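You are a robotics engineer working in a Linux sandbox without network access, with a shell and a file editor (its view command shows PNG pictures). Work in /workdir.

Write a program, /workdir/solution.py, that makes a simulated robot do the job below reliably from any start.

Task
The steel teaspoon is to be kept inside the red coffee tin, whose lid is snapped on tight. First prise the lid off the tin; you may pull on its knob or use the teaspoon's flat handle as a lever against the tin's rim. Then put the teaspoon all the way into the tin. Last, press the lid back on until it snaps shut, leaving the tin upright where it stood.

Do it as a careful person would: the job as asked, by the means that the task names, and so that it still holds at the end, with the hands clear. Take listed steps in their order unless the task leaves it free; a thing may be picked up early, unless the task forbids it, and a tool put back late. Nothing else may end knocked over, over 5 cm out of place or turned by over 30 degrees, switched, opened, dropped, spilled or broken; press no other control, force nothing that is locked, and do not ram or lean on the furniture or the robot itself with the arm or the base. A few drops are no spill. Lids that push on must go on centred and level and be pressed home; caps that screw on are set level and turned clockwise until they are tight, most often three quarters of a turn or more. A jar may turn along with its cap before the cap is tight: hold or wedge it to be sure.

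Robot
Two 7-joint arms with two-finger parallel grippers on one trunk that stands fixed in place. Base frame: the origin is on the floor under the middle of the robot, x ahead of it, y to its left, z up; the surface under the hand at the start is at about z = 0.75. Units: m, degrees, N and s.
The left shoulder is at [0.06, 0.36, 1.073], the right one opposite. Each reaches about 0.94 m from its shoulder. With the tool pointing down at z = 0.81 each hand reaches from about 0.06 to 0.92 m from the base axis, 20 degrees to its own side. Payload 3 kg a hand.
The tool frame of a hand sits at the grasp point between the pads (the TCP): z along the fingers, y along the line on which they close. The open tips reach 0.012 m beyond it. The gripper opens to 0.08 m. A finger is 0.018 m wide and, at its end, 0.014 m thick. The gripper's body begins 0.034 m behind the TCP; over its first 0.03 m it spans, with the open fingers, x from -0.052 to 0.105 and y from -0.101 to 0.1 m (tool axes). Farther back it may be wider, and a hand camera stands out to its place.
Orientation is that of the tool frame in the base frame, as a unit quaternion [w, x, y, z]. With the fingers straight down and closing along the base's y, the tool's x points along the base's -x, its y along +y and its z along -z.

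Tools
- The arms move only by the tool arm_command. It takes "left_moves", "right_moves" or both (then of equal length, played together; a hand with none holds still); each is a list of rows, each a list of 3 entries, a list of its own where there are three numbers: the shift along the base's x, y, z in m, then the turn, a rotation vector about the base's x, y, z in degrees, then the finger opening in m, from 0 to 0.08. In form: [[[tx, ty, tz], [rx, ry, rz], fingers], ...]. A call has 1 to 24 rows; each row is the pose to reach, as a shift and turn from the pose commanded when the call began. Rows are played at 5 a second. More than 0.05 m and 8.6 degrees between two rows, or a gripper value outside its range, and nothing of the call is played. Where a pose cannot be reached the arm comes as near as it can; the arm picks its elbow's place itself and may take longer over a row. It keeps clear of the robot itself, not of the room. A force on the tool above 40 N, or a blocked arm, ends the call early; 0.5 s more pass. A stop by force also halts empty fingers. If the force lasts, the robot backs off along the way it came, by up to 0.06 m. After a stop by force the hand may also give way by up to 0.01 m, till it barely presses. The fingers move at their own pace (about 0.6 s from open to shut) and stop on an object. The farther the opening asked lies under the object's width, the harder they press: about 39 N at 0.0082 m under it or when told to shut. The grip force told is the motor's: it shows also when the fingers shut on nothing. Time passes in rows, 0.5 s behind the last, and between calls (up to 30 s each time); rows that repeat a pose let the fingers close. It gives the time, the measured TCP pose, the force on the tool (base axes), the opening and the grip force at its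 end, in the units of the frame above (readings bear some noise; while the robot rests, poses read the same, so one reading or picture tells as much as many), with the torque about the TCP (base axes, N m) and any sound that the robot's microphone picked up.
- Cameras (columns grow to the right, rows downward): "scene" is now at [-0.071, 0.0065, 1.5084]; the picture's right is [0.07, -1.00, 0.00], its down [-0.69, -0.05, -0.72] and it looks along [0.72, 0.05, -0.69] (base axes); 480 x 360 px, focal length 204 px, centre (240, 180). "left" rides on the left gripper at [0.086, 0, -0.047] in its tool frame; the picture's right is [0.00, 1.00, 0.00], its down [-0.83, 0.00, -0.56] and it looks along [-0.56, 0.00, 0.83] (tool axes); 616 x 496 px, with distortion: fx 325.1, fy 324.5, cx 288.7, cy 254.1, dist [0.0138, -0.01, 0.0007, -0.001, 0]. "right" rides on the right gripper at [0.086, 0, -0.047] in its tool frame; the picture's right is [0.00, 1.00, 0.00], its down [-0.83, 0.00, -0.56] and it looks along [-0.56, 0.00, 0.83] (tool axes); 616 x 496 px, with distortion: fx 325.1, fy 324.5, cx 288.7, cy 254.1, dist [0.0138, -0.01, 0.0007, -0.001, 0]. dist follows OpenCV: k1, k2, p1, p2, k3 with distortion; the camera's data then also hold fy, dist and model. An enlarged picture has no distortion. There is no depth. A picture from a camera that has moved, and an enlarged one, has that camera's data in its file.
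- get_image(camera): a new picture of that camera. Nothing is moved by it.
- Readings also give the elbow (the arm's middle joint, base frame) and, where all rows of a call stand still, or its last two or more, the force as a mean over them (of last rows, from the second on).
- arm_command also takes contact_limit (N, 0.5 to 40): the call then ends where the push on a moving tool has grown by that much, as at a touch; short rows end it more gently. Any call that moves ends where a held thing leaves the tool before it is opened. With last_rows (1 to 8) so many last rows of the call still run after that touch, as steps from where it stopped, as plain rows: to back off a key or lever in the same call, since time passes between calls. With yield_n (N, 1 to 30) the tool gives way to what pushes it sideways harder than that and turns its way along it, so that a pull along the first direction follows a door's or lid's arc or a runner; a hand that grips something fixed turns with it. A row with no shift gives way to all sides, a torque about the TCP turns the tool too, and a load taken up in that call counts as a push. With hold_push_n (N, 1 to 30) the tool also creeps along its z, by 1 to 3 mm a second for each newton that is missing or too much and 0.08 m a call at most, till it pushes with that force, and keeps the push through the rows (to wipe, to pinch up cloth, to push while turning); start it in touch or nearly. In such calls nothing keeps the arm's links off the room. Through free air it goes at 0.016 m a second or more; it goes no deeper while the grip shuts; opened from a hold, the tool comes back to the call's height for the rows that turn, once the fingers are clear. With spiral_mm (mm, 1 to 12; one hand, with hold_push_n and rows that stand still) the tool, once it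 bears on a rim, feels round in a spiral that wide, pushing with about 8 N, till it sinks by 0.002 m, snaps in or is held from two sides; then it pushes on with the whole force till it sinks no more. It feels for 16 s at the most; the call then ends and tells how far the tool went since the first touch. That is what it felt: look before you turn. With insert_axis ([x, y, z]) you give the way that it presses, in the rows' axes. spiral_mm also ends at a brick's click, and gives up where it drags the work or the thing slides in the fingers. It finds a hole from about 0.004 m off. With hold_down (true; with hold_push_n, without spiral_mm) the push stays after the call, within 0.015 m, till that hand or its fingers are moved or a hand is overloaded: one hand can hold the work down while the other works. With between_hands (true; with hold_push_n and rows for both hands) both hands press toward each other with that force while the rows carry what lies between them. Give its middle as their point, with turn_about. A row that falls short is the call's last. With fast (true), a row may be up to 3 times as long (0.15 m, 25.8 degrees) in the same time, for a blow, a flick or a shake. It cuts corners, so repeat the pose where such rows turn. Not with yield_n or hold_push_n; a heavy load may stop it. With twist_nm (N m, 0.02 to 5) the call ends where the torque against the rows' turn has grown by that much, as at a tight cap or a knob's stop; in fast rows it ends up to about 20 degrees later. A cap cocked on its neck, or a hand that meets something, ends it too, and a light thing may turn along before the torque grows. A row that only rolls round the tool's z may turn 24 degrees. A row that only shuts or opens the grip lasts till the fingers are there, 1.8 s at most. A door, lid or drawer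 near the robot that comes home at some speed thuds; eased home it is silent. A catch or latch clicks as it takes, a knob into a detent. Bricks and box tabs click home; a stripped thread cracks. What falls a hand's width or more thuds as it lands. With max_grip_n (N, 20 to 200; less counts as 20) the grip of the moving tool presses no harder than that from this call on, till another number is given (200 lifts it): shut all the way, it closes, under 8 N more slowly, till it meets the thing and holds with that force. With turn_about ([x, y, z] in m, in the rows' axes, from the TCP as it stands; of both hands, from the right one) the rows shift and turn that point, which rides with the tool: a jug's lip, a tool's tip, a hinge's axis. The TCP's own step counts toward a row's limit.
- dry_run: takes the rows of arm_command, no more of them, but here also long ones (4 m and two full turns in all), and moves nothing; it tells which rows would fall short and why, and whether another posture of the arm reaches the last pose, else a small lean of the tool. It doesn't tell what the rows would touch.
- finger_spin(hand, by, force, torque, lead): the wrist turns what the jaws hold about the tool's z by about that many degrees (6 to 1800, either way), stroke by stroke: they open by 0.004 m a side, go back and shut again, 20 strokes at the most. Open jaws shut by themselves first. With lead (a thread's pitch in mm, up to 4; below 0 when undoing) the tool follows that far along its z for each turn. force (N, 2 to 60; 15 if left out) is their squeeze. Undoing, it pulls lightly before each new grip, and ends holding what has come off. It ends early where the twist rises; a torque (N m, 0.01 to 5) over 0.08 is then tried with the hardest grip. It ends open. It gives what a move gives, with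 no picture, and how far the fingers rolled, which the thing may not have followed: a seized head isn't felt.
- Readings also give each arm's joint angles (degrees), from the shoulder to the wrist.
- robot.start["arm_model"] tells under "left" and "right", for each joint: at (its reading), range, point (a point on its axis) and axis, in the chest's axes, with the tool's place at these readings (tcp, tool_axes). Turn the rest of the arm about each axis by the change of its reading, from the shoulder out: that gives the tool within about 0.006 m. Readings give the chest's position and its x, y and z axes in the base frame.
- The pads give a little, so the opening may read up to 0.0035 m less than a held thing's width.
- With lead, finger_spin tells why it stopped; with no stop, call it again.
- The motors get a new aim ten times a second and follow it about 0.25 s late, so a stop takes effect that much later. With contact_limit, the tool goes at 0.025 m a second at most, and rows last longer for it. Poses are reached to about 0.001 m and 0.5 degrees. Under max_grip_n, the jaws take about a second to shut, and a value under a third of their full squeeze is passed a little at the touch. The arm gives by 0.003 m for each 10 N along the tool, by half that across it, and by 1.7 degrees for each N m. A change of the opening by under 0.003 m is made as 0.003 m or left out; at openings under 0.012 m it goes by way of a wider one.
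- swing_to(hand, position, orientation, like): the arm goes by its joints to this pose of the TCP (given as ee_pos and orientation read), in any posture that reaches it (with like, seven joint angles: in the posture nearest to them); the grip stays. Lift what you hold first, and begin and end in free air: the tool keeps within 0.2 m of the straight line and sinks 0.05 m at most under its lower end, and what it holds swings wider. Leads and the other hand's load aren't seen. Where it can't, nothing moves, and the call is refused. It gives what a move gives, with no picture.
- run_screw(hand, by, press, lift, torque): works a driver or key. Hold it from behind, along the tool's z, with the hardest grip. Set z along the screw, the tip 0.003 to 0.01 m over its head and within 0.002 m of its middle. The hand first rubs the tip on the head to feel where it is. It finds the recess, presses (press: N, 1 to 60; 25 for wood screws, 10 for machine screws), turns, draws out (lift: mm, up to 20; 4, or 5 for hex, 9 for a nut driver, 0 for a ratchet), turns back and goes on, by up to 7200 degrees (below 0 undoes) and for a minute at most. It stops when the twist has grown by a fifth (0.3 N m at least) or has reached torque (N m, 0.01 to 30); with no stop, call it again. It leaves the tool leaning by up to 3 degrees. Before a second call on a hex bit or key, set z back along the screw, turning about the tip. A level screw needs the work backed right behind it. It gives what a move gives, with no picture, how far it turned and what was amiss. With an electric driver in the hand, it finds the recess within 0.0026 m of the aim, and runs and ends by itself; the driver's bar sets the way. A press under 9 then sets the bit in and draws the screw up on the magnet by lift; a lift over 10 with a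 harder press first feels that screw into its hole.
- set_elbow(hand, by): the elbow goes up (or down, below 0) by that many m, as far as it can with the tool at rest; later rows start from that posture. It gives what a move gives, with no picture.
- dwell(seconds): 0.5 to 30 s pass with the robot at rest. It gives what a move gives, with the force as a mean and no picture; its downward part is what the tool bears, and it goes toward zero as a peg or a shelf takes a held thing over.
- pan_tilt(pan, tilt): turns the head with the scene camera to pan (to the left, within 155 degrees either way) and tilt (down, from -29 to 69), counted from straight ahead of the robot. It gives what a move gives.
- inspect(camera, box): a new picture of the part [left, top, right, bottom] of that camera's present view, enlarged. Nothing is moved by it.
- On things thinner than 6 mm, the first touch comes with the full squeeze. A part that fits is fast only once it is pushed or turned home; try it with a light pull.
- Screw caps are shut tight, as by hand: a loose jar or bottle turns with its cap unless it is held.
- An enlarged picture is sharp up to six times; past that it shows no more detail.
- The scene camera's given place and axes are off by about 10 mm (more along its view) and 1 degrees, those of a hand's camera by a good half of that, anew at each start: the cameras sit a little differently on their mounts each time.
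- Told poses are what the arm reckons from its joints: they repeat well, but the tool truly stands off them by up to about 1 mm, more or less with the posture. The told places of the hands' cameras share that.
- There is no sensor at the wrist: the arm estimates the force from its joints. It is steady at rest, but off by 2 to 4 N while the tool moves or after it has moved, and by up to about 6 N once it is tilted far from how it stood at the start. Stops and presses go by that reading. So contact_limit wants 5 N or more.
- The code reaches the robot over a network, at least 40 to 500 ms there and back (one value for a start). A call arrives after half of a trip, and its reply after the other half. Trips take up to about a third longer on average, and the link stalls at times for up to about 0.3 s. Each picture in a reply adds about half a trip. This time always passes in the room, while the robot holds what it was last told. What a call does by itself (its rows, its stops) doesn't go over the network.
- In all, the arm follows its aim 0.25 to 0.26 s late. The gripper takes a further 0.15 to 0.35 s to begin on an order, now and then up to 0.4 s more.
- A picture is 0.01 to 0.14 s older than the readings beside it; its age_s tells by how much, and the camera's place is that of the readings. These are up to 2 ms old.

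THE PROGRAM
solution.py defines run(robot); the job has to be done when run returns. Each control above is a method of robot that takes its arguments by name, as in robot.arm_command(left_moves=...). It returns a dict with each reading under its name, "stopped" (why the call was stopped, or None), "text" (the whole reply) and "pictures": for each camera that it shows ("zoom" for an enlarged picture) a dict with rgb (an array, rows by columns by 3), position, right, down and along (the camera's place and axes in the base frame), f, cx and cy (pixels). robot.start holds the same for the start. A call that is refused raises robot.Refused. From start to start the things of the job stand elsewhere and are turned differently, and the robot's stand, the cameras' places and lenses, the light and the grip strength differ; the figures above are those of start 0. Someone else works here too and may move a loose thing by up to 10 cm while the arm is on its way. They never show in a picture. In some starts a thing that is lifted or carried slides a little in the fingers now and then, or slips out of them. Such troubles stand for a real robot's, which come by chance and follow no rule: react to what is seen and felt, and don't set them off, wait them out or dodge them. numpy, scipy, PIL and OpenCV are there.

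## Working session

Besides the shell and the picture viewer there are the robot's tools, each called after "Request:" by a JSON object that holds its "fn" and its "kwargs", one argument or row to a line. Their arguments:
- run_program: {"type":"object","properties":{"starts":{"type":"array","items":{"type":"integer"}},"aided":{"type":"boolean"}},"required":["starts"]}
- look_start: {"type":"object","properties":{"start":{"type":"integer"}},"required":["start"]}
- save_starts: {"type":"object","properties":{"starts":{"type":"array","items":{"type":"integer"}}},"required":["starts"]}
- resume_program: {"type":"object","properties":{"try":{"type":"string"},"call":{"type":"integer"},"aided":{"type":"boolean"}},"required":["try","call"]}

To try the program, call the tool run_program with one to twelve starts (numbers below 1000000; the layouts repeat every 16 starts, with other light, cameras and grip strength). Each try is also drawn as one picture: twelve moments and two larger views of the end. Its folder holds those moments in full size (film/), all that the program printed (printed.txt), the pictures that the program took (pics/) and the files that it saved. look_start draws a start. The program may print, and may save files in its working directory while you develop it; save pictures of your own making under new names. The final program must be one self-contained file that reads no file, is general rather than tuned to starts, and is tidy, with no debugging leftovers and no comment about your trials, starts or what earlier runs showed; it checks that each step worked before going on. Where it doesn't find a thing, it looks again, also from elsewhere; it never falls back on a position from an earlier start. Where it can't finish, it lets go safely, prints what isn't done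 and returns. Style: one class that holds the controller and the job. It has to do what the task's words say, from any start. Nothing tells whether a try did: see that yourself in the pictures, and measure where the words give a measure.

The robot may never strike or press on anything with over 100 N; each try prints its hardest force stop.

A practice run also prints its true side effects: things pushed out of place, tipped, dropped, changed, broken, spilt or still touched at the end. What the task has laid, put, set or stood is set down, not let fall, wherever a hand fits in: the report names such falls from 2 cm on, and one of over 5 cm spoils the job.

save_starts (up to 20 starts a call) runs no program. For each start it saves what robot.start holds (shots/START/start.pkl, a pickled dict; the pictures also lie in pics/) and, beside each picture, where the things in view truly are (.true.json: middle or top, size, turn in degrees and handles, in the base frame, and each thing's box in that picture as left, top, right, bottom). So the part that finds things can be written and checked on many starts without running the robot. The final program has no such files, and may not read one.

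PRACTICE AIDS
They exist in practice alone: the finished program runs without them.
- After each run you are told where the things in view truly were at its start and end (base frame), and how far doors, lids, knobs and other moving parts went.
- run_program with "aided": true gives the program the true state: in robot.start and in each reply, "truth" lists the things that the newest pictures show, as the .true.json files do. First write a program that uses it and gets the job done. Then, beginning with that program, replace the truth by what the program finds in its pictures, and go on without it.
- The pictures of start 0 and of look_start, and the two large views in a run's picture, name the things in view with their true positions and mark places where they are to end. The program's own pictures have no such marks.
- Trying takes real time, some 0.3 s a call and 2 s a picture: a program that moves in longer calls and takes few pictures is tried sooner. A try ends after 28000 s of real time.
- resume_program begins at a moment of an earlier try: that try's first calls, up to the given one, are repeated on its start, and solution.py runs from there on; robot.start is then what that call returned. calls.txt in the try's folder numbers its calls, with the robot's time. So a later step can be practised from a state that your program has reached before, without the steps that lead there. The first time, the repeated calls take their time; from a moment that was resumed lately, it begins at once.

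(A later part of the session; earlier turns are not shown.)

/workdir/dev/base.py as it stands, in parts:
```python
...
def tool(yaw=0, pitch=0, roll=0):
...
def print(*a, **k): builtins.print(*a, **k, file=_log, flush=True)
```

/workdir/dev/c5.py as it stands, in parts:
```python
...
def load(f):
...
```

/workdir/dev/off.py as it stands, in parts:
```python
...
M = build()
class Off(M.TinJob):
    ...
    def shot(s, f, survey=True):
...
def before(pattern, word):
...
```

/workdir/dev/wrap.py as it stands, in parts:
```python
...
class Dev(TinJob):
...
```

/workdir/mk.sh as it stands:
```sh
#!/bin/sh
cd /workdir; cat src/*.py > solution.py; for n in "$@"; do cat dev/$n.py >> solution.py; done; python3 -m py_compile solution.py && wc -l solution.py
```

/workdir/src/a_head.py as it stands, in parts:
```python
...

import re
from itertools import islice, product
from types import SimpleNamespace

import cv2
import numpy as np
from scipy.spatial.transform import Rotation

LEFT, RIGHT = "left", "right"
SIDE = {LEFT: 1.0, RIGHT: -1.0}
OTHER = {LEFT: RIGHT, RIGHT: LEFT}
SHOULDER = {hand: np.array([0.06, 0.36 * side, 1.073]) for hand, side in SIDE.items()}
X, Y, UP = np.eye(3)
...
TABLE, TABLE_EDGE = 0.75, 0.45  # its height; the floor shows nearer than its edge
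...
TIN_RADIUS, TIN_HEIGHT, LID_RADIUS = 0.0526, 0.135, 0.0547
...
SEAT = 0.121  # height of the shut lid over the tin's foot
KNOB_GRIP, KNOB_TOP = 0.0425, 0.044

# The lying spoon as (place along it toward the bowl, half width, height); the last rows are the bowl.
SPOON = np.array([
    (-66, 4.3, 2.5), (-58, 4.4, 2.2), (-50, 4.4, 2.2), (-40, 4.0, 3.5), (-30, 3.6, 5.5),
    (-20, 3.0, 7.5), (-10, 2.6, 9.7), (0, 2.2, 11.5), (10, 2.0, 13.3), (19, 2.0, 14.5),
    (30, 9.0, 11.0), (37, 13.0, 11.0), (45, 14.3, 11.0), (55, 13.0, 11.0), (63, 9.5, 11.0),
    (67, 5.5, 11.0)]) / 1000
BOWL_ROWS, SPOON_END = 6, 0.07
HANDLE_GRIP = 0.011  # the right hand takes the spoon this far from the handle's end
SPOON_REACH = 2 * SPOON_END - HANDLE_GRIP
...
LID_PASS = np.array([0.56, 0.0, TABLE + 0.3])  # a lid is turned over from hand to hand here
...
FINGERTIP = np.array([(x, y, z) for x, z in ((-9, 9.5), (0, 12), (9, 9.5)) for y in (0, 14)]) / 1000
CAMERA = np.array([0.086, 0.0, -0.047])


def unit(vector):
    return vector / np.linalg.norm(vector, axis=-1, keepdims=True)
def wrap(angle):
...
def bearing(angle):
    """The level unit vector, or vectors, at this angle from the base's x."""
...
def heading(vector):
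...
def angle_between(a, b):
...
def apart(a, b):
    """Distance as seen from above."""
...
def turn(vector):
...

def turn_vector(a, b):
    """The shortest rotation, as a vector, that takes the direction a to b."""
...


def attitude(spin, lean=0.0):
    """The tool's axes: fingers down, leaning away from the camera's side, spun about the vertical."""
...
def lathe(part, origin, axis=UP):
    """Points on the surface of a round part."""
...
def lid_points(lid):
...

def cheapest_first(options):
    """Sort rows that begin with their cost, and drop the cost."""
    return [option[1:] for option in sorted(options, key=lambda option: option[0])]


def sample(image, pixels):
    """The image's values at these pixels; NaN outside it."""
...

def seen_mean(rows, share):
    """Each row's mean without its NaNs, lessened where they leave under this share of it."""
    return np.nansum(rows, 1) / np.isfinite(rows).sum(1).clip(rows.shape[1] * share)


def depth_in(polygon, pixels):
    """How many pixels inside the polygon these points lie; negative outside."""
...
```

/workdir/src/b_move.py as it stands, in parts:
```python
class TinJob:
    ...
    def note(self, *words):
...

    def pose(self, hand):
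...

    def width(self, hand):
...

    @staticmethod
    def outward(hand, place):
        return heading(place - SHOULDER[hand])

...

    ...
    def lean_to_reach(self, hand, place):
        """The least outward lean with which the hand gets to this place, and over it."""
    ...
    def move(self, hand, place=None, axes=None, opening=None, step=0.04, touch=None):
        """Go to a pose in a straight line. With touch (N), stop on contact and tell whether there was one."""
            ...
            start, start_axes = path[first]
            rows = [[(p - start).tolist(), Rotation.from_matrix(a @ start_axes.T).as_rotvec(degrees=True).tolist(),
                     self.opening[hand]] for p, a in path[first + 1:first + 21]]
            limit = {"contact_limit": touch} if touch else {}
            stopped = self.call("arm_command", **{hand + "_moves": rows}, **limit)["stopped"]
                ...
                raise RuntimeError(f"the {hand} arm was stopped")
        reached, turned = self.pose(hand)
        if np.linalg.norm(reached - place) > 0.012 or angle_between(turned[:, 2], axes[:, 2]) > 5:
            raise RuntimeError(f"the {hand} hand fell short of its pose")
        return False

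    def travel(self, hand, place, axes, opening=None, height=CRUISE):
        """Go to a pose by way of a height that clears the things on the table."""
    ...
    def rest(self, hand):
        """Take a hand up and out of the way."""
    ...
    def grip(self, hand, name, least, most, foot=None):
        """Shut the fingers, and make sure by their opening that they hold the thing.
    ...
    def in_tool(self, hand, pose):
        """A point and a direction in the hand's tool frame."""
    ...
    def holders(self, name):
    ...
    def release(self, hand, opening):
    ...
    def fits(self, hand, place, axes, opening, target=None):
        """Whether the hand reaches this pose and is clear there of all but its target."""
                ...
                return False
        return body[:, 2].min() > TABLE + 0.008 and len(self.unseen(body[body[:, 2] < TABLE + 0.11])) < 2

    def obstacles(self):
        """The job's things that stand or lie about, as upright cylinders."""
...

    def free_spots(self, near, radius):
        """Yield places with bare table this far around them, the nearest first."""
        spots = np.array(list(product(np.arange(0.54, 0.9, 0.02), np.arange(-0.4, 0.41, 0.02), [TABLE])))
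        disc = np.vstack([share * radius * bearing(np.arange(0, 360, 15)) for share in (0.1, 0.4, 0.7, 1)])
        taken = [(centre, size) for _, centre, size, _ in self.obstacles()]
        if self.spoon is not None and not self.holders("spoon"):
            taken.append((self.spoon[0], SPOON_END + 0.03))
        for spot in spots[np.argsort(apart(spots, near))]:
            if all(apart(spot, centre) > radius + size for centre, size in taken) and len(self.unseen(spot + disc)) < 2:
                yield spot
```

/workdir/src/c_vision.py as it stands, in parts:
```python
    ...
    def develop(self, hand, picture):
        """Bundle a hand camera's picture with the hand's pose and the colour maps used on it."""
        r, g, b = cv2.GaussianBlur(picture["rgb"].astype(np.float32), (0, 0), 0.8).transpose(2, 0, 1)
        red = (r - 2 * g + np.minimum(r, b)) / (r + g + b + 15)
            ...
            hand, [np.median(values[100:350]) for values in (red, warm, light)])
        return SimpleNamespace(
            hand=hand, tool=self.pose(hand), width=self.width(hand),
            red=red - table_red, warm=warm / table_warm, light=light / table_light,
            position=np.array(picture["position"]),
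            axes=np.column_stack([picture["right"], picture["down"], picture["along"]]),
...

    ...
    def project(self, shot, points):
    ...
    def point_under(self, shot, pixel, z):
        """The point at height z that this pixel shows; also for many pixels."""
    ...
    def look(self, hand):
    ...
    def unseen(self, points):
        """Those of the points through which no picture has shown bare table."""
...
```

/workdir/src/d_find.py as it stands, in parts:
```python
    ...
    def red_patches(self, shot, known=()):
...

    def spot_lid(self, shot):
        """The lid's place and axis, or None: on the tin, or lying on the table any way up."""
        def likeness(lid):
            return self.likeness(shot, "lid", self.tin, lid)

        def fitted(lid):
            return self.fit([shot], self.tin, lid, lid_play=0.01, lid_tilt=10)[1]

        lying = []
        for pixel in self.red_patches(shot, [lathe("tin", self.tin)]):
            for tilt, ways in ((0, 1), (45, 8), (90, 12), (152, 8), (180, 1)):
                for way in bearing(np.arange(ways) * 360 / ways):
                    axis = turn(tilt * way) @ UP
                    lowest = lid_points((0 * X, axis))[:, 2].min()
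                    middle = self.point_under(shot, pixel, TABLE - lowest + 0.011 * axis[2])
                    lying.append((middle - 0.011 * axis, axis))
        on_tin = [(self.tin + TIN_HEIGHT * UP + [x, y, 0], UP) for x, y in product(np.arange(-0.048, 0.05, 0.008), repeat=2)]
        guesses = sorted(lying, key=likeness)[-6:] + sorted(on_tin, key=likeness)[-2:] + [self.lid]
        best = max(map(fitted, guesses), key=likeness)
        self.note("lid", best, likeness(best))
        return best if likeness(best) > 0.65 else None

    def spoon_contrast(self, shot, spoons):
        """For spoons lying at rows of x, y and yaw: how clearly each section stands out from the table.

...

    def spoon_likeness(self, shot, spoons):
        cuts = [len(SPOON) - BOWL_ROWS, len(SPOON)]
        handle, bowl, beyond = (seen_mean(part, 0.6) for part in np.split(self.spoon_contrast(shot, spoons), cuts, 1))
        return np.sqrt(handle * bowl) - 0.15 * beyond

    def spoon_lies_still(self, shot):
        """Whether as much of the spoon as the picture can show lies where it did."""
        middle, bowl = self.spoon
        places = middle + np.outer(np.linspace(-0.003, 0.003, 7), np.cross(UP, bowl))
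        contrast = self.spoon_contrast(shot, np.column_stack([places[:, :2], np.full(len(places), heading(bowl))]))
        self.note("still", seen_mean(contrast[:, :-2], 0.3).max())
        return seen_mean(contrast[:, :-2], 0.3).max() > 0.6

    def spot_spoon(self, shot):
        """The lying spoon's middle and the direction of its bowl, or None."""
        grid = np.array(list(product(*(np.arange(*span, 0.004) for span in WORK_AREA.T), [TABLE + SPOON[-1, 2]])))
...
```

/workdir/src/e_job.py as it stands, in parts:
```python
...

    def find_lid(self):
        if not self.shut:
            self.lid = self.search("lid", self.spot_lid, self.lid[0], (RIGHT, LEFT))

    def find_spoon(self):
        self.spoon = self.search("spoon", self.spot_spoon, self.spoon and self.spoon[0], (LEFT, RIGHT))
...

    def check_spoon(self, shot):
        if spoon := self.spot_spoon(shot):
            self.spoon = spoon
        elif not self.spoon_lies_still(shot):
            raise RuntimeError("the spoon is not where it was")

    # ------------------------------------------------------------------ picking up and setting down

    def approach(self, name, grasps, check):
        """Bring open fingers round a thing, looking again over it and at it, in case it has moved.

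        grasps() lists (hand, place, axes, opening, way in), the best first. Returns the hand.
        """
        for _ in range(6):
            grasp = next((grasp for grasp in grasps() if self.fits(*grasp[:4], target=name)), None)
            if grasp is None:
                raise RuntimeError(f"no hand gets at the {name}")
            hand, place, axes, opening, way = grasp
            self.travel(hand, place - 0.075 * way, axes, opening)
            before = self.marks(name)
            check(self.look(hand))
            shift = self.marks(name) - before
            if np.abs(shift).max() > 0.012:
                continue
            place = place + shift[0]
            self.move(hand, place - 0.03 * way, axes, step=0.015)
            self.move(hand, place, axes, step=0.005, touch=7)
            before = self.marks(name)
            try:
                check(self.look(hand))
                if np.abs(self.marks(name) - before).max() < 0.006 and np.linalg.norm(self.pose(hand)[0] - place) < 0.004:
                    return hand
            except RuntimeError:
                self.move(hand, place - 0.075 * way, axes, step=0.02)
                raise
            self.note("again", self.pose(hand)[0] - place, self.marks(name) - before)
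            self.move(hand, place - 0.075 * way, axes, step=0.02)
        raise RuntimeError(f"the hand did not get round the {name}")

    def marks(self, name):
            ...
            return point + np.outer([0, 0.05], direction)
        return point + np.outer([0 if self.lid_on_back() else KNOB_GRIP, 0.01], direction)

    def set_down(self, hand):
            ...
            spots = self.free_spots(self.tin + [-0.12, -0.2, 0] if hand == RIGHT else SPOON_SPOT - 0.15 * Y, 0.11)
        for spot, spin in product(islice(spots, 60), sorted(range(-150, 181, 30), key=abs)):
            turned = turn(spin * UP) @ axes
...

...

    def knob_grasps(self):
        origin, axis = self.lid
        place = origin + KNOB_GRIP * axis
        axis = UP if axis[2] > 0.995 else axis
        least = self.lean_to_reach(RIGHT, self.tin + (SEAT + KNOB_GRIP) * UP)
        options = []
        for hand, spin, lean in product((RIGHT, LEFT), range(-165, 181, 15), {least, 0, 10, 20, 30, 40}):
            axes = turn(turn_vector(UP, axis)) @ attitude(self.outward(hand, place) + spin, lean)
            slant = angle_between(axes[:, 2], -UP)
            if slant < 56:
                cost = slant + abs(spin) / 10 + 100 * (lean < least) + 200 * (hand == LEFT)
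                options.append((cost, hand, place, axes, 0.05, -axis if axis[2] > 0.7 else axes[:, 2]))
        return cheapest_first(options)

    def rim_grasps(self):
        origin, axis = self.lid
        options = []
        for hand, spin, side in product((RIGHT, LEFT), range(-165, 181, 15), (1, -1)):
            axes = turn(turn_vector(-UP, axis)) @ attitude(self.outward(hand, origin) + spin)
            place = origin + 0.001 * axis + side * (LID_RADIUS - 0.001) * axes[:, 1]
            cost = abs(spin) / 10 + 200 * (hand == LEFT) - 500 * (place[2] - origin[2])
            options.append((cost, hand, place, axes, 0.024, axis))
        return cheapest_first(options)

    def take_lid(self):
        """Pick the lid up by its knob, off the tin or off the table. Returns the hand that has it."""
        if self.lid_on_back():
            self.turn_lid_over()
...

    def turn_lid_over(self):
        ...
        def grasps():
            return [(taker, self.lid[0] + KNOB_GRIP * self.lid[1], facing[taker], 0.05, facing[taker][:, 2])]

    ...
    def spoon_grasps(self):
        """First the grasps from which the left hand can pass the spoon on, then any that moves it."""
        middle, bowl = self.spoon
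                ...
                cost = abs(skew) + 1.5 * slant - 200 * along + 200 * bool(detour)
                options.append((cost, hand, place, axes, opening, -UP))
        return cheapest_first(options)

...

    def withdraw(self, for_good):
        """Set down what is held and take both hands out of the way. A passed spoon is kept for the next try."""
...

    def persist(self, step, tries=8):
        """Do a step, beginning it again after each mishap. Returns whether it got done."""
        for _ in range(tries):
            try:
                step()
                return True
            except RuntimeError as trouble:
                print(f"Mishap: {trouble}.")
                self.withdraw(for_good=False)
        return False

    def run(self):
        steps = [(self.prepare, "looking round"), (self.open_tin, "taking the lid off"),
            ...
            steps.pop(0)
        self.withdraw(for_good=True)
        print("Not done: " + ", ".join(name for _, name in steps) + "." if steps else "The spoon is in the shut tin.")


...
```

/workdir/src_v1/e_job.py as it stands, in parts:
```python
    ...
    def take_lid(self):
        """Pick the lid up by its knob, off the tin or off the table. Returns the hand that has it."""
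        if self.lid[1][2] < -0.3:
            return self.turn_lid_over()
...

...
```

View /workdir/my/m.png

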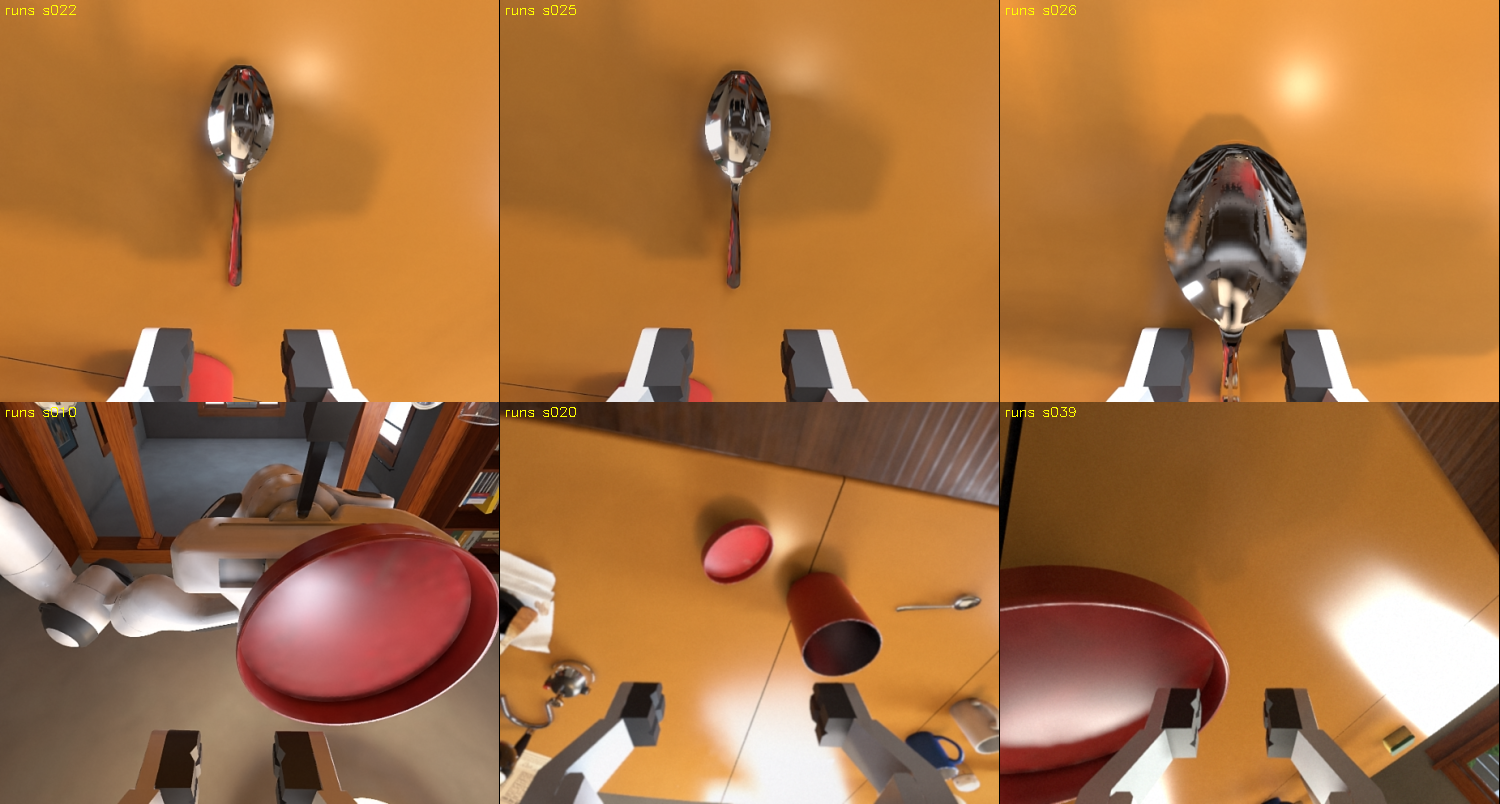

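```bash
cd /workdir && python3 - <<'EOF'
import re
def sub(f, a, b):
    t = open(f).read(); assert t.count(a) == 1, (f, a, t.count(a)); open(f, 'w').write(t.replace(a, b))
def swap(f, name, new):
    t = open(f).read(); t2, n = re.subn(r'    def ' + name + r'\(self.*?\n\n(?=    def |    # ---|\ndef |\Z)', lambda m: new + '\n' * bool(new), t, count=1, flags=re.S)
    assert n == 1, name; open(f, 'w').write(t2)
A, B, C, D, E = ['src/' + n for n in ('a_head.py', 'b_move.py', 'c_vision.py', 'd_find.py', 'e_job.py')]
open('dev/ed.py', 'w').write('''import re
A, B, C, D, E = ['/workdir/src/' + n for n in ('a_head.py', 'b_move.py', 'c_vision.py', 'd_find.py', 'e_job.py')]
def sub(f, a, b):
    t = open(f).read(); assert t.count(a) == 1, (f, a, t.count(a)); open(f, 'w').write(t.replace(a, b))
def swap(f, name, new):
    t = open(f).read(); t2, n = re.subn(r'    def ' + name + r'\\(self.*?\\n\\n(?=    def |    @|    # ---|\\ndef |\\Z)', lambda m: new + '\\n' * bool(new), t, count=1, flags=re.S)
    assert n == 1, name; open(f, 'w').write(t2)
''')
sub(A, '''def cheapest_first(options):
    """Sort rows that begin with their cost, and drop the cost."""
    return [option[1:] for option in sorted(options, key=lambda option: option[0])]


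''', '')
sub(A, '''import re
from itertools''', '''import re
from collections import namedtuple
from itertools''')
sub(A, '''CAMERA = np.array([0.086, 0.0, -0.047])
''', '''CAMERA = np.array([0.086, 0.0, -0.047])

Grasp = namedtuple("Grasp", "hand place axes opening way_in cost")
''')
sub(B, '''        reached, turned = self.pose(hand)
        if np.linalg.norm(reached - place) > 0.012 or angle_between(turned[:, 2], axes[:, 2]) > 5:
            raise''', '''        if not self.is_near(hand, place, axes, 0.012, 5):
            raise''')
sub(B, '''    @staticmethod
    def outward(''', '''    def is_near(self, hand, place, axes, distance, angle):
        here, turned = self.pose(hand)
        return np.linalg.norm(here - place) < distance and np.linalg.norm(turn_between(turned, axes)) < angle

    @staticmethod
    def outward(''')
sub(B, '''            rows = [[(p - start).tolist(), Rotation.from_matrix(a @ start_axes.T).as_rotvec(degrees=True).tolist(),
                     self.opening[hand]] for p, a in path[first + 1:first + 21]]
''', '''            rows = [[(p - start).tolist(), turn_between(start_axes, a).tolist(), self.opening[hand]]
                    for p, a in path[first + 1:first + 21]]
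''')
sub(A, '''def turn_vector(a, b):''', '''def turn_between(a, b):
    """The rotation, as a vector, that takes the axes a to b."""
    return Rotation.from_matrix(b @ a.T).as_rotvec(degrees=True)


def turn_vector(a, b):''')
swap(B, 'free_spots', '''    def free_spots(self, near, radius):
        """Yield places with bare table this far around them, the nearest first; then tighter ones."""
        spots = np.array(list(product(np.arange(0.54, 0.9, 0.02), np.arange(-0.4, 0.41, 0.02), [TABLE])))
        disc = np.vstack([share * bearing(np.arange(0, 360, 15)) for share in (0.1, 0.4, 0.7, 1)])
        taken = [(centre, size) for _, centre, size, _ in self.obstacles()]
        if self.spoon and not self.holders("spoon"):
            taken.append((self.spoon[0], SPOON_END + 0.03))
        for room, spot in product((radius, 0.7 * radius), spots[np.argsort(apart(spots, near))]):
            if all(apart(spot, centre) > room + size for centre, size in taken) and self.is_clear(spot + room * disc):
                yield spot
''')
sub(B, '''and len(self.unseen(body[body[:, 2] < TABLE + 0.11])) < 2''', '''and self.is_clear(body[body[:, 2] < TABLE + 0.11])''')
swap(C, 'unseen', '''    def is_clear(self, points):
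        """Whether some picture has shown bare table or floor through each of the points, but for one."""
        for view in self.views:
            if len(points) > 1:
                points = points[sample(view.bare, self.project(view, points)) == 0]
        return len(points) <= 1
''')
sub(C, '''        """Bundle a hand camera's picture with the hand's pose and the colour maps used on it."""
''', '''        """Bundle a hand camera's picture with the hand's pose and three maps that compare it with the table.

        red is 0 on the table and over 0.15 on the tin; warm is 1 on the table and low on steel and on red.
        """
''')
sub(C, '''        return SimpleNamespace(
            hand=hand, tool=self.pose(hand), width=self.width(hand),
            red=red - table_red, warm=warm / table_warm, light=light / table_light,
''', '''        red -= table_red
        return SimpleNamespace(
            hand=hand, tool=self.pose(hand), width=self.width(hand),
            red=red, warm=warm / table_warm * (1 - 5 * (red - 0.05).clip(0, 0.2)), light=light / table_light,
''')
swap(D, 'spoon_contrast', '''    def spoon_sections(self, shot, spoons):
        """For spoons lying at rows of x, y and yaw: the picture's warmth at five points across each section.

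        The outer two points lie beside the spoon, and the last two sections beyond its ends.
        """
        along, half, height = SPOON.T
        across = np.column_stack([-half - 0.005, -0.6 * half, 0 * half, 0.6 * half, half + 0.005])
        local = np.stack(np.broadcast_arrays(along[:, None], across, height[:, None]), -1)
        ends = [[(sign * (SPOON_END + 0.005), y, z) for y in (-0.009, -0.002, 0, 0.002, 0.009)]
                for sign, z in ((-1, height[0]), (1, height[-1]))]
        frames = np.stack([bearing(spoons[:, 2]), bearing(spoons[:, 2] + 90), np.tile(UP, (len(spoons), 1))], 1)
        points = np.einsum("ijk,nkl->nijl", np.concatenate([local, ends]), frames)
        return sample(shot.warm, self.project(shot, points + (spoons * [1, 1, 0] + TABLE * UP)[:, None, None]))
''')
swap(D, 'spoon_likeness', '''    def spoon_likeness(self, shot, spoons):
        """How clearly each of these spoons stands out from the table: 1 at best."""
        warm = self.spoon_sections(shot, spoons)
        table = np.minimum(warm[..., :1], warm[..., 4:])
        contrast = ((table - warm[..., 1:4]) / (0.55 * np.maximum(table, 0.5))).clip(0, 1).mean(-1)
        handle, bowl, beyond = (np.nansum(part, 1) / np.isfinite(part).sum(1).clip(0.6 * part.shape[1])
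                                for part in np.split(contrast, SPOON_PARTS, 1))
        return np.sqrt(handle * bowl) - 0.15 * beyond
''')
swap(D, 'spoon_lies_still', '''    def spoon_lies_still(self, shot):
        """Whether little table shows where the spoon's handle and bowl were."""
        middle, bowl = self.spoon
        places = middle + np.outer(np.linspace(-0.003, 0.003, 7), np.cross(UP, bowl))
        warm = self.spoon_sections(shot, np.column_stack([places[:, :2], np.full(7, heading(bowl))]))[..., 1:4]
        bare = [(part > 0.75).sum((1, 2)) / np.isfinite(part).sum((1, 2)).clip(6)
                for part in np.split(warm, SPOON_PARTS, 1)[:2]]
        self.note("still", np.max(bare, 0).min())
        return np.max(bare, 0).min() < 0.45
''')
sub(A, '''BOWL_ROWS, SPOON_END = 6, 0.07
''', '''SPOON_PARTS = 10, 16  # the rows at which the handle and the bowl end
SPOON_END = 0.07
''')
sub(A, '''; the last rows are the bowl.''', '''.''')
sub(A, '''def seen_mean(rows, share):
    """Each row's mean without its NaNs, lessened where they leave under this share of it."""
    return np.nansum(rows, 1) / np.isfinite(rows).sum(1).clip(rows.shape[1] * share)


''', '')
sub(D, '''        on_tin = [(self.tin + TIN_HEIGHT * UP + [x, y, 0], UP) for x, y in product(np.arange(-0.048, 0.05, 0.008), repeat=2)]
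''', '''        shifts = np.arange(-0.048, 0.05, 0.008) if apart(shot.position, self.tin) < TIN_RADIUS else []
        on_tin = [(self.tin + [x, y, TIN_HEIGHT], UP) for x, y in product(shifts, shifts)]
''')
sub(D, '''"""The lid's place and axis, or None: on the tin, or lying on the table any way up."""''',
       '''"""The lid's place and axis, or None: lying on the table any way up or, seen from above, on the tin."""''')

swap(E, 'find_lid', '''    def find_lid(self):
        if not self.shut:
            on_tin = apart(self.lid[0], self.tin) < 0.1 and self.spot_lid(self.look_down_on_tin())
            self.lid = on_tin or self.search("lid", self.spot_lid, self.lid[0], (RIGHT, LEFT))
''')
swap(E, 'check_spoon', '''    def check_spoon(self, shot):
        whole = shot.tool[0][2] > TABLE + 0.05  # from lower down, part of it is hidden
        if spoon := whole and self.spot_spoon(shot):
            self.spoon = spoon
        elif not self.spoon_lies_still(shot):
            raise RuntimeError("the spoon is not where it was")
''')
swap(E, 'approach', '''    def approach(self, name, grasps, check):
        """Bring open fingers round a thing, looking again over it and at it, in case it has moved.

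        grasps() lists the ways to grip the thing as it lies, always in the same order. Returns the hand.
        """
        for _ in range(6):
            options = sorted(enumerate(grasps()), key=lambda option: option[1].cost)
            choice = next((i for i, grasp in options if grasp.cost < np.inf and self.fits(*grasp[:4], name)), None)
            if choice is None:
                raise RuntimeError(f"no hand gets at the {name}")
            hand, place, axes, opening, way_in, _ = dict(options)[choice]
            self.travel(hand, place - 0.075 * way_in, axes, opening)
            check(self.look(hand))
            hand, place, axes, opening, way_in, _ = grasps()[choice]
            if not self.is_near(hand, place - 0.075 * way_in, axes, 0.014, 12):
                continue
            self.move(hand, place - 0.03 * way_in, axes, step=0.015)
            self.move(hand, place, axes, step=0.005, touch=7)
            try:
                check(self.look(hand))
            except RuntimeError:
                self.move(hand, place - 0.075 * way_in, axes, step=0.02)
                raise
            if self.is_near(hand, *grasps()[choice][1:3], 0.005, 10):
                return hand
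            self.note("again", self.pose(hand)[0] - place, grasps()[choice].place - place)
            self.move(hand, place - 0.075 * way_in, axes, step=0.02)
        raise RuntimeError(f"the hand did not get round the {name}")
''')
swap(E, 'marks', '')
sub(E, 'product(islice(spots, 60), sorted(range(-150, 181, 30), key=abs)):', '((spot, spin) for spot in spots for spin in sorted(range(-150, 181, 30), key=abs)):')
swap(E, 'lid_on_back', '')
swap(E, 'knob_grasps', '''    def knob_grasps(self):
        origin, axis = self.lid
        place = origin + KNOB_GRIP * axis
        axis = UP if axis[2] > 0.995 else axis
        least = self.lean_to_reach(RIGHT, self.tin + (SEAT + KNOB_GRIP) * UP)
        grasps = []
        for hand, spin, lean in product((RIGHT, LEFT), range(-165, 181, 15), (least, 0, 10, 20, 30, 40)):
            axes = turn(turn_vector(UP, axis)) @ attitude(self.outward(hand, place) + spin, lean)
            slant = angle_between(axes[:, 2], -UP)
            cost = slant + abs(spin) / 10 + 100 * (lean < least) + 200 * (hand == LEFT) if slant < 56 else np.inf
            grasps.append(Grasp(hand, place, axes, 0.05, -axis if axis[2] > 0.7 else axes[:, 2], cost))
        return grasps
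''')
swap(E, 'rim_grasps', '''    def rim_grasps(self):
        origin, axis = self.lid
        grasps = []
        for hand, spin, side in product((RIGHT, LEFT), range(-165, 181, 15), (1, -1)):
            axes = turn(turn_vector(-UP, axis)) @ attitude(self.outward(hand, origin) + spin)
            place = origin + 0.001 * axis + side * (LID_RADIUS - 0.001) * axes[:, 1]
            cost = abs(spin) / 10 + 200 * (hand == LEFT) - 500 * (place[2] - origin[2])
            grasps.append(Grasp(hand, place, axes, 0.024, axis, cost))
        return grasps
''')
sub(E, 'if self.lid_on_back():', 'if self.lid[1][2] < -0.3:')
sub(E, '''            return [(taker, self.lid[0] + KNOB_GRIP * self.lid[1], facing[taker], 0.05, facing[taker][:, 2])]''',
       '''            return [Grasp(taker, self.lid[0] + KNOB_GRIP * self.lid[1], facing[taker], 0.05, -self.lid[1], 0)]''')
sub(E, '''        options = []
        for hand, flip''', '''        grasps = []
        for hand, flip''')
sub(E, '''                options.append((cost, hand, place, axes, opening, -UP))
        return cheapest_first(options)''', '''                grasps.append(Grasp(hand, place, axes, opening, -UP, cost))
        return grasps''')
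sub(E, '''"""First the grasps from which the left hand can pass the spoon on, then any that moves it."""''', '''"""Cheapest are the grasps from which the left hand can pass the spoon on; the others only move it."""''')
swap(E, 'withdraw', '''    def withdraw(self, keep_spoon=False):
        """Set down what is held and take both hands out of the way."""
        for hand in sorted(SIDE, key=lambda hand: bool(self.load[hand])):
            if self.load[hand] and not (keep_spoon and self.spoon_passed and self.holders("spoon") == [RIGHT]):
                self.set_down(hand)
            self.rest(hand)
''')
swap(E, 'persist', '''    def persist(self, step, tries=8):
        """Do a step, withdrawing and beginning it again after each mishap. Returns whether it got done."""
        for attempt in range(tries):
            try:
                if attempt:
                    self.withdraw(keep_spoon=True)
                step()
                return True
            except RuntimeError as trouble:
                print(f"Mishap: {trouble}.")
        return False
''')
sub(E, 'self.withdraw(for_good=True)', 'self.persist(self.withdraw)')
EOF
./mk.sh wrap; cd dev; cat > t9.py <<'EOF'
from off import *
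J = Off()
for f in before('01[123]_*', 'spoon'):
    try: sh = J.shot(f)
    except Exception as e: print(f, e); continue
    T = sh.truth['teaspoon']; t = np.array(T['centre']); t[2] = .75
    if sh.hand == 'right' and f.endswith(('002.png', '004.png')): continue
    J.spoon = None; J.noted = None
    r = J.spot_spoon(sh); sc = J.noted
    J.spoon = (t, M.bearing(float(T['yaw']))); J.spoon_lies_still(sh); a = J.noted[1]
    bs = []
    for d in (0.04 * J.spoon[1], -0.04 * J.spoon[1], 0.02 * np.cross(M.UP, J.spoon[1])):
        J.spoon = (t + d, J.spoon[1]); J.spoon_lies_still(sh); bs.append(J.noted[1])
    print(f.split('/')[-2][2:], f[-7:-4], f'z={sh.tool[0][2]:.2f}', f'{sc[1]:.2f}' if sc else None, ((sc[2] - t) * 1000)[:2].round() if sc else '', round(M.wrap(sc[3] - T['yaw'])) if sc else '', f'still {a:.2f}', np.round(bs, 2))
EOF
python3 t9.py | awk 'NR<=200' | column -c 200
```

```text
1122 solution.pybash: column: command not found
```

```bash
cd /workdir/dev; python3 t9.py > /tmp/t9.txt; wc -l /tmp/t9.txt; grep -v "z=0.7[67]" /tmp/t9.txt | sort -k4 -n | head -14; echo; grep "z=0.7[67]" /tmp/t9.txt
```

```text
102 /tmp/t9.txt
2_start17 003 z=1.12 0.48 [ 2. 12.] 2 still 0.06 [0.72 0.33 0.67]
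1_start7 003 z=1.12 0.74 [-1.  8.] 0 still 0.53 [0.78 0.7  1.  ]
2_start18 003 z=1.12 0.78 [-8. -3.] 2 still 0.87 [0.94 0.9  1.  ]
2_start20 003 z=1.12 0.81 [2. 9.] 0 still 0.43 [0.72 0.8  1.  ]
3_start23 021 z=1.09 0.87 [ 2. -0.] 0 still 0.00 [0.67 0.5  0.9 ]
3_start23 042 z=1.09 0.87 [1. 0.] 0 still 0.00 [0.89 0.5  0.7 ]
2_start20 011 z=1.09 0.88 [ 1. -2.] -1 still 0.00 [0.28 0.5  0.93]
3_start23 039 z=1.09 0.88 [1. 1.] 1 still 0.00 [0.89 0.5  0.7 ]
3_start23 027 z=1.09 0.89 [1. 0.] 0 still 0.00 [0.89 0.5  0.7 ]
3_start23 033 z=1.09 0.89 [1. 0.] 1 still 0.00 [0.89 0.5  0.7 ]
3_start23 036 z=1.09 0.89 [1. 1.] 0 still 0.00 [0.89 0.5  0.7 ]
3_start23 030 z=1.09 0.91 [1. 1.] 0 still 0.00 [0.89 0.5  0.7 ]
1_start7 011 z=1.09 0.93 [ 2. -2.] 2 still 0.00 [0.44 0.5  0.8 ]
2_start22 003 z=1.12 0.94 [3. 1.] 0 still 0.00 [0.83 0.56 1.  ]

1_start7 013 z=0.76 0.94 [-0. -3.] 2 still 0.07 [0.67 0.6  0.83]
2_start16 013 z=0.76 0.98 [ 4. -2.] 0 still 0.03 [1.   0.44 0.83]
2_start17 013 z=0.76 1.00 [ 2. -1.] 0 still 0.00 [1.  0.5 1. ]
2_start18 013 z=0.76 0.65 [ 2. -1.] -176 still 0.17 [0.  0.5 1. ]
2_start18 017 z=0.76 0.67 [ 4. -4.] -176 still 0.00 [0.   0.53 1.  ]
2_start18 021 z=0.76 0.67 [ 5. -4.] -176 still 0.00 [0.  0.5 1. ]
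2_start18 025 z=0.76 0.66 [ 2. -2.] -178 still 0.00 [0.  0.5 1. ]
2_start18 029 z=0.76 0.67 [ 2. -3.] -178 still 0.04 [0.  0.5 1. ]
2_start18 033 z=0.76 0.66 [ 2. -2.] -176 still 0.03 [0.  0.5 1. ]
2_start18 037 z=0.76 0.66 [ 3. -3.] -177 still 0.00 [0.  0.5 1. ]
2_start18 041 z=0.76 0.66 [ 4. -3.] -176 still 0.04 [0.  0.5 1. ]
2_start19 017 z=0.76 1.00 [ 1. -1.] 2 still 0.06 [0.33 0.56 0.83]
2_start20 013 z=0.76 1.00 [-2. -1.] 0 still 0.00 [0.89 0.5  0.83]
2_start21 013 z=0.76 0.73 [ 0. -1.] 2 still 0.00 [0.75 0.   0.78]
2_start21 017 z=0.76 0.75 [ 0. -2.] 2 still 0.00 [0.75 0.   0.78]
2_start22 013 z=0.76 0.97 [-1. -4.] 1 still 0.00 [1.   0.21 0.83]
2_start24 013 z=0.76 0.79 [2. 1.] 2 still 0.00 [0.78 0.67 0.78]
3_start16 015 z=0.76 0.96 [ 4. -3.] 0 still 0.03 [1.   0.47 0.83]
3_start16 018 z=0.77 0.72 [ 9. -8.] 3 still 0.50 [1.  1.  0.8]
3_start16 021 z=0.77 0.70 [ 4. -4.] 2 still 0.50 [1.   1.   0.67]
3_start16 024 z=0.77 0.68 [ 2. -3.] 3 still 0.47 [1.   1.   0.67]
3_start16 027 z=0.77 0.79 [ 8. -8.] 3 still 0.47 [1.   1.   0.67]
3_start16 030 z=0.76 0.76 [ 2. -1.] 1 still 0.37 [1.   0.73 0.83]
3_start23 023 z=0.76 0.24 [-4. 27.] 170 still 0.00 [0.79 0.56 1.  ]
3_start23 026 z=0.76 0.72 [ 1. -1.] 1 still 0.29 [0.67 0.44 0.83]
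3_start23 029 z=0.76 0.71 [0. 4.] 0 still 0.29 [0.67 0.44 0.83]
3_start23 032 z=0.76 0.76 [0. 3.] 0 still 0.29 [0.67 0.44 0.83]
3_start23 035 z=0.76 0.75 [1. 4.] 0 still 0.29 [0.67 0.44 0.83]
3_start23 038 z=0.76 0.71 [-1.  0.] -4 still 0.33 [0.67 0.5  0.81]
3_start23 041 z=0.76 0.70 [-0.  1.] -4 still 0.33 [0.67 0.44 0.81]
3_start23 044 z=0.76 0.76 [1. 1.] 0 still 0.29 [0.67 0.44 0.83]
```

```bash
cd /workdir/dev; python3 - <<'EOF'
from ed import *
swap(D, 'spoon_lies_still', '''    def spoon_lies_still(self, shot):
        """Whether little table shows where the spoon's handle and bowl were, give or take a few mm."""
        middle, bowl = self.spoon
        shifts = product(np.linspace(-0.003, 0.003, 5), repeat=2)
        warm = self.spoon_sections(shot, np.array([(middle[0] + x, middle[1] + y, heading(bowl)) for x, y in shifts]))
        bare = [(part > 0.75).sum((1, 2)) / np.isfinite(part).sum((1, 2)).clip(6)
                for part in np.split(warm[..., 1:4], SPOON_PARTS, 1)[:2]]
        self.note("still", np.max(bare, 0).min())
        return np.max(bare, 0).min() < 0.55
''')
EOF
python3 t9.py > /tmp/t9.txt; grep "z=0.7[67]" /tmp/t9.txt | grep 3_start
cat > t10.py <<'EOF'
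from off import *
J = Off()
for f in before('01[123]_*', 'lid'):
    sh = J.shot(f)
    if 'coffee tin lid' not in sh.truth: continue
    T = sh.truth['coffee tin lid']; t0 = time.time()
    J.lid = (np.array([0.3, 0.5, 0.75]), M.UP)
    r = J.spot_lid(sh); (o, a), sc = J.noted[1:]
    if T['tilt'] > 5 or sc < 0.85: print(f.split('/')[-2][2:], f[-7:-4], f'z={sh.tool[0][2]:.2f} score {sc:.2f}', ((o + 0.022 * a - T['centre']) * 1000).round(), round(M.angle_between(a, M.UP)), T['tilt'], f'{time.time() - t0:.1f}s')
EOF
python3 t10.py
```

```text
3_start16 015 z=0.76 0.96 [ 4. -3.] 0 still 0.00 [0.67 0.41 0.83]
3_start16 018 z=0.77 0.72 [ 9. -8.] 3 still 0.43 [0.67 0.97 0.8 ]
3_start16 021 z=0.77 0.70 [ 4. -4.] 2 still 0.40 [0.7  0.97 0.6 ]
3_start16 024 z=0.77 0.68 [ 2. -3.] 3 still 0.40 [0.67 1.   0.67]
3_start16 027 z=0.77 0.79 [ 8. -8.] 3 still 0.40 [0.67 0.97 0.6 ]
3_start16 030 z=0.76 0.76 [ 2. -1.] 1 still 0.33 [0.67 0.6  0.83]
3_start23 023 z=0.76 0.24 [-4. 27.] 170 still 0.00 [0.71 0.56 1.  ]
3_start23 026 z=0.76 0.72 [ 1. -1.] 1 still 0.25 [0.44 0.39 0.78]
3_start23 029 z=0.76 0.71 [0. 4.] 0 still 0.29 [0.56 0.38 0.78]
3_start23 032 z=0.76 0.76 [0. 3.] 0 still 0.29 [0.56 0.39 0.78]
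3_start23 035 z=0.76 0.75 [1. 4.] 0 still 0.24 [0.44 0.39 0.78]
3_start23 038 z=0.76 0.71 [-1.  0.] -4 still 0.33 [0.56 0.39 0.81]
3_start23 041 z=0.76 0.70 [-0.  1.] -4 still 0.33 [0.56 0.33 0.78]
3_start23 044 z=0.76 0.76 [1. 1.] 0 still 0.25 [0.56 0.39 0.78]
1_start7 019 z=0.79 score 0.28 [-34.  -3.   1.] 152 0 0.3s
2_start16 019 z=0.79 score 0.51 [-23.  -1.  -4.] 12 0 0.3s
2_start17 019 z=0.79 score 0.63 [ 4. -3.  0.] 3 0 0.3s
2_start18 009 z=0.86 score 0.77 [  5.   1. -35.] 163 0 0.3s
2_start19 023 z=0.79 score 0.35 [-32. -10.  -9.] 151 0 0.3s
2_start20 018 z=0.79 score 0.48 [ -7. -13.   9.] 150 0 0.3s
2_start21 023 z=0.79 score 0.52 [-18.  11.  -1.] 14 0 0.3s
2_start24 019 z=0.79 score 0.48 [-10. -15.  10.] 151 0 0.3s
3_start16 010 z=1.09 score 0.70 [-3. -3.  1.] 171 180 0.2s
3_start16 012 z=1.09 score 0.95 [-4. -2. -2.] 166 180 0.2s
3_start16 034 z=1.09 score 0.71 [ 5.  4. -3.] 145 180 0.2s
3_start16 035 z=1.00 score 0.00 [-280.  559.    0.] 0 180 0.0s
3_start16 037 z=1.09 score 0.95 [-3.  4. -5.] 156 180 0.2s
3_start16 038 z=0.88 score 0.96 [ 1. -2. -2.] 178 180 0.2s
3_start16 039 z=0.81 score 0.32 [-42.  -3.   1.] 152 180 0.3s
3_start16 041 z=1.09 score 0.69 [ 5.  3. -5.] 148 180 0.2s
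3_start16 042 z=1.00 score 0.00 [-280.  559.    0.] 0 180 0.0s
3_start16 044 z=1.09 score 0.95 [-5.  3. -4.] 153 180 0.2s
3_start16 045 z=0.88 score 0.95 [ 1. -1. -2.] 178 180 0.3s
3_start16 046 z=0.82 score 0.74 [-12.  -4.  -5.] 158 180 0.3s
3_start16 048 z=1.09 score 0.69 [-2. -2. -3.] 174 180 0.2s
3_start16 049 z=1.00 score 0.00 [-280.  559.    0.] 0 180 0.0s
3_start16 051 z=1.09 score 0.95 [-3.  4. -5.] 157 180 0.2s
3_start16 052 z=0.88 score 0.96 [ 1. -2. -2.] 178 180 0.2s
3_start16 053 z=0.81 score 0.38 [-29.  -9.  -5.] 154 180 0.3s
3_start16 055 z=1.09 score 0.73 [-14.  -9.  20.] 50 180 0.2s
3_start16 056 z=1.00 score 0.00 [-280.  559.    0.] 0 180 0.0s
3_start16 058 z=1.09 score 0.95 [-3.  4. -5.] 158 180 0.2s
3_start16 059 z=0.88 score 0.96 [ 1. -1. -1.] 178 180 0.2s
3_start16 060 z=0.81 score 0.35 [-40.  -2.   1.] 152 180 0.3s
3_start23 012 z=1.09 score 0.00 [ 360.  278. -282.] 152 76 0.2s
3_start23 017 z=1.09 score 0.00 [ 321.  256. -290.] 152 48 0.2s
3_start23 018 z=1.09 score 0.72 [ -21.  192. -253.] 41 50 0.2s
3_start23 020 z=1.09 score 0.91 [ 3. -1. -9.] 147 149 0.2s
```

```bash
cd /workdir/dev; python3 - <<'EOF'
from ed import *
swap(D, 'spot_lid', '''    def spot_lid(self, shot):
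        """The lid's place and axis, or None: lying on the table any way up or, seen from above, on the tin."""
        def likeness(lid):
            return self.likeness(shot, "lid", self.tin, lid)

        def plausibility(lid):
            afloat = abs(lid_points(lid)[:, 2].min() - TABLE) * (apart(lid[0], self.tin) > TIN_RADIUS)
            return likeness(lid) - 5 * afloat

        guesses = [self.lid]
        patches = self.red_patches(shot, [lathe("tin", self.tin)])
        for tilt, ways in ((0, 1), (45, 8), (90, 12), (150, 8), (180, 1)):
            axes = [turn(tilt * way) @ UP for way in bearing(np.arange(ways) * 360 / ways)]
            height = TABLE - lid_points((0 * X, axes[0]))[:, 2].min() + 0.011 * axes[0][2]
            lying = [(self.point_under(shot, pixel, height) - 0.011 * axis, axis) for pixel in patches for axis in axes]
            guesses += sorted(lying, key=likeness)[-2:]
        if apart(shot.position, self.tin) < TIN_RADIUS:
            shifts = product(np.arange(-0.048, 0.05, 0.008), repeat=2)
            guesses += sorted(((self.tin + [x, y, TIN_HEIGHT], UP) for x, y in shifts), key=likeness)[-2:]
        best = max((self.fit([shot], self.tin, lid, lid_play=0.01, lid_tilt=10)[1] for lid in guesses), key=plausibility)
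        self.note("lid", best, plausibility(best))
        return best if plausibility(best) > 0.6 else None
''')
EOF
python3 t10.py | grep -v "z=0.79\|z=0.8[12]"; cd ..; cat > dev/invert.py <<'EOF'
def _stage_invert(s):
    s.find_tin(); s.take_lid()
    facing = {h: attitude(-90 * sd, 78) for h, sd in SIDE.items()}
    s.travel(RIGHT, LID_PASS - facing[RIGHT] @ s.load[RIGHT].pose[0], facing[RIGHT])
    o, a = s.lid
    axes = turn(turn_vector(facing[LEFT][:, 2], a)) @ facing[LEFT]
    place = o + 0.001 * a + (LID_RADIUS - 0.001) * axes[:, 1] * np.sign(-axes[0, 1])
    s.travel(LEFT, place - 0.05 * a, axes, 0.024); s.move(LEFT, place, axes, step=0.01)
    s.grip(LEFT, 'lid', 0.0006, 0.01)
    s.load[LEFT].footing = s.in_tool(LEFT, (o + KNOB_TOP * a, -a))
    s.release(RIGHT, 0.05); s.move(RIGHT, s.pose(RIGHT)[0] - 0.06 * facing[RIGHT][:, 2]); s.rest(RIGHT)
    s.set_down(LEFT); s.rest(LEFT)
    s.note('STAGED')
_open = Dev.open_tin
def _open2(s):
    if not getattr(s, 'staged', 0):
        s.staged = 1; _stage_invert(s)
    return _open(s)
Dev.open_tin = _open2
EOF
./mk.sh wrap invert
```

```text
3_start16 010 z=1.09 score 0.70 [-4. -2.  1.] 171 180 0.3s
3_start16 012 z=1.09 score 0.94 [-4. -2. -1.] 165 180 0.3s
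3_start16 034 z=1.09 score 0.69 [-3. -2. -2.] 174 180 0.3s
3_start16 035 z=1.00 score 0.00 [-280.  559.    0.] 0 180 0.0s
3_start16 037 z=1.09 score 0.92 [-3. -0. -6.] 175 180 0.3s
3_start16 038 z=0.88 score 0.95 [ 1. -2. -2.] 178 180 0.3s
3_start16 041 z=1.09 score 0.68 [-4. -2.  1.] 171 180 0.3s
3_start16 042 z=1.00 score 0.00 [-280.  559.    0.] 0 180 0.1s
3_start16 044 z=1.09 score 0.93 [-3. -2. -1.] 166 180 0.3s
3_start16 045 z=0.88 score 0.89 [ 2. -1. -2.] 176 180 0.4s
3_start16 048 z=1.09 score 0.69 [-3. -2.  1.] 171 180 0.3s
3_start16 049 z=1.00 score 0.00 [-280.  559.    0.] 0 180 0.0s
3_start16 051 z=1.09 score 0.92 [-4. -2. -2.] 164 180 0.3s
3_start16 052 z=0.88 score 0.95 [ 1. -2. -2.] 178 180 0.3s
3_start16 055 z=1.09 score 0.69 [-4. -2.  1.] 171 180 0.3s
3_start16 056 z=1.00 score 0.00 [-280.  559.    0.] 0 180 0.0s
3_start16 058 z=1.09 score 0.92 [-3. -0. -5.] 174 180 0.3s
3_start16 059 z=0.88 score 0.95 [ 1. -1. -1.] 178 180 0.3s
3_start23 012 z=1.09 score 0.00 [-260.  524. -283.] 0 76 0.3s
3_start23 017 z=1.09 score 0.00 [-260.  519. -291.] 0 48 0.3s
3_start23 018 z=1.09 score 0.69 [ -21.  192. -253.] 41 50 0.3s
3_start23 020 z=1.09 score 0.87 [ 3. -1. -9.] 147 149 0.3s
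1141 solution.py
```

Request:
{"fn": "run_program", "kwargs": {
  "starts": [16,23,26,30],
  "aided": true
}}

```text
start 16: the program ran to its end; ended at 279 s after 151 calls; force stops 0; side effects: none; picture: runs/014_start16/film.png
truly, at the start (base frame, m): red coffee tin middle [0.844, -0.033, 0.817], turned -160.0 degrees; teaspoon middle [0.803, 0.192, 0.757], turned 145.0 degrees
truly, at the end (base frame, m): red coffee tin middle [0.844, -0.033, 0.817], turned -160.0 degrees
Mishap: the lid slipped out of the right hand.
The spoon is in the shut tin.
t=279 calls=151 shots=34 cpu=10

start 23: the program ran to its end; ended at 247 s after 133 calls; force stops 0; side effects: none; picture: runs/014_start23/film.png
truly, at the start (base frame, m): red coffee tin middle [0.674, -0.112, 0.817], turned -147.0 degrees; teaspoon middle [0.652, 0.106, 0.757], turned 109.0 degrees; coffee tin lid middle [0.674, -0.112, 0.893], turned -147.0 degrees
truly, at the end (base frame, m): red coffee tin middle [0.674, -0.112, 0.817], turned -147.0 degrees; coffee tin lid middle [0.674, -0.112, 0.892], turned 88.0 degrees
truly, parts that move: igniter button slides from 0 (shut) to 4 (open) mm: -0 at the start, -0 to -0 on the way, -0 at the end
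The spoon is in the shut tin.
t=247 calls=133 shots=29 cpu=8

start 26: the program ran to its end; ended at 262 s after 144 calls; force stops 0; side effects: none; picture: runs/014_start26/film.png
truly, at the start (base frame, m): red coffee tin middle [0.819, -0.147, 0.817], turned 33.0 degrees; teaspoon middle [0.56, 0.041, 0.757], turned -43.0 degrees
truly, at the end (base frame, m): red coffee tin middle [0.819, -0.147, 0.817], turned 33.0 degrees
truly, parts that move: gas knob turns from 0 (shut) to 120 (open) degrees: 0 at the start, 0 to 0 on the way, 0 at the end
Mishap: the spoon slipped out of the left hand.
Mishap: the lid slipped out of the left hand.
The spoon is in the shut tin.
t=262 calls=144 shots=32 cpu=9

start 30: the program ran to its end; ended at 222 s after 112 calls; force stops 0; side effects: none; picture: runs/014_start30/film.png
truly, at the start (base frame, m): red coffee tin middle [0.758, -0.005, 0.817], turned 66.0 degrees; teaspoon middle [0.698, 0.17, 0.757], turned 142.0 degrees; coffee tin lid middle [0.758, -0.005, 0.893], turned 66.0 degrees
truly, at the end (base frame, m): red coffee tin middle [0.758, -0.005, 0.817], turned 66.0 degrees; teaspoon middle [0.692, 0.03, 0.755], turned 33.0 degrees
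Mishap: the spoon slipped out of the left hand.
Mishap: no hand gets at the spoon.
Mishap: no hand gets at the spoon.
Mishap: no hand gets at the spoon.
Mishap: no hand gets at the spoon.
Mishap: no hand gets at the spoon.
Mishap: no hand gets at the spoon.
Mishap: the left hand did not get the spoon.
Not done: putting the spoon in, pressing the lid shut.
t=221 calls=112 shots=34 cpu=14
```

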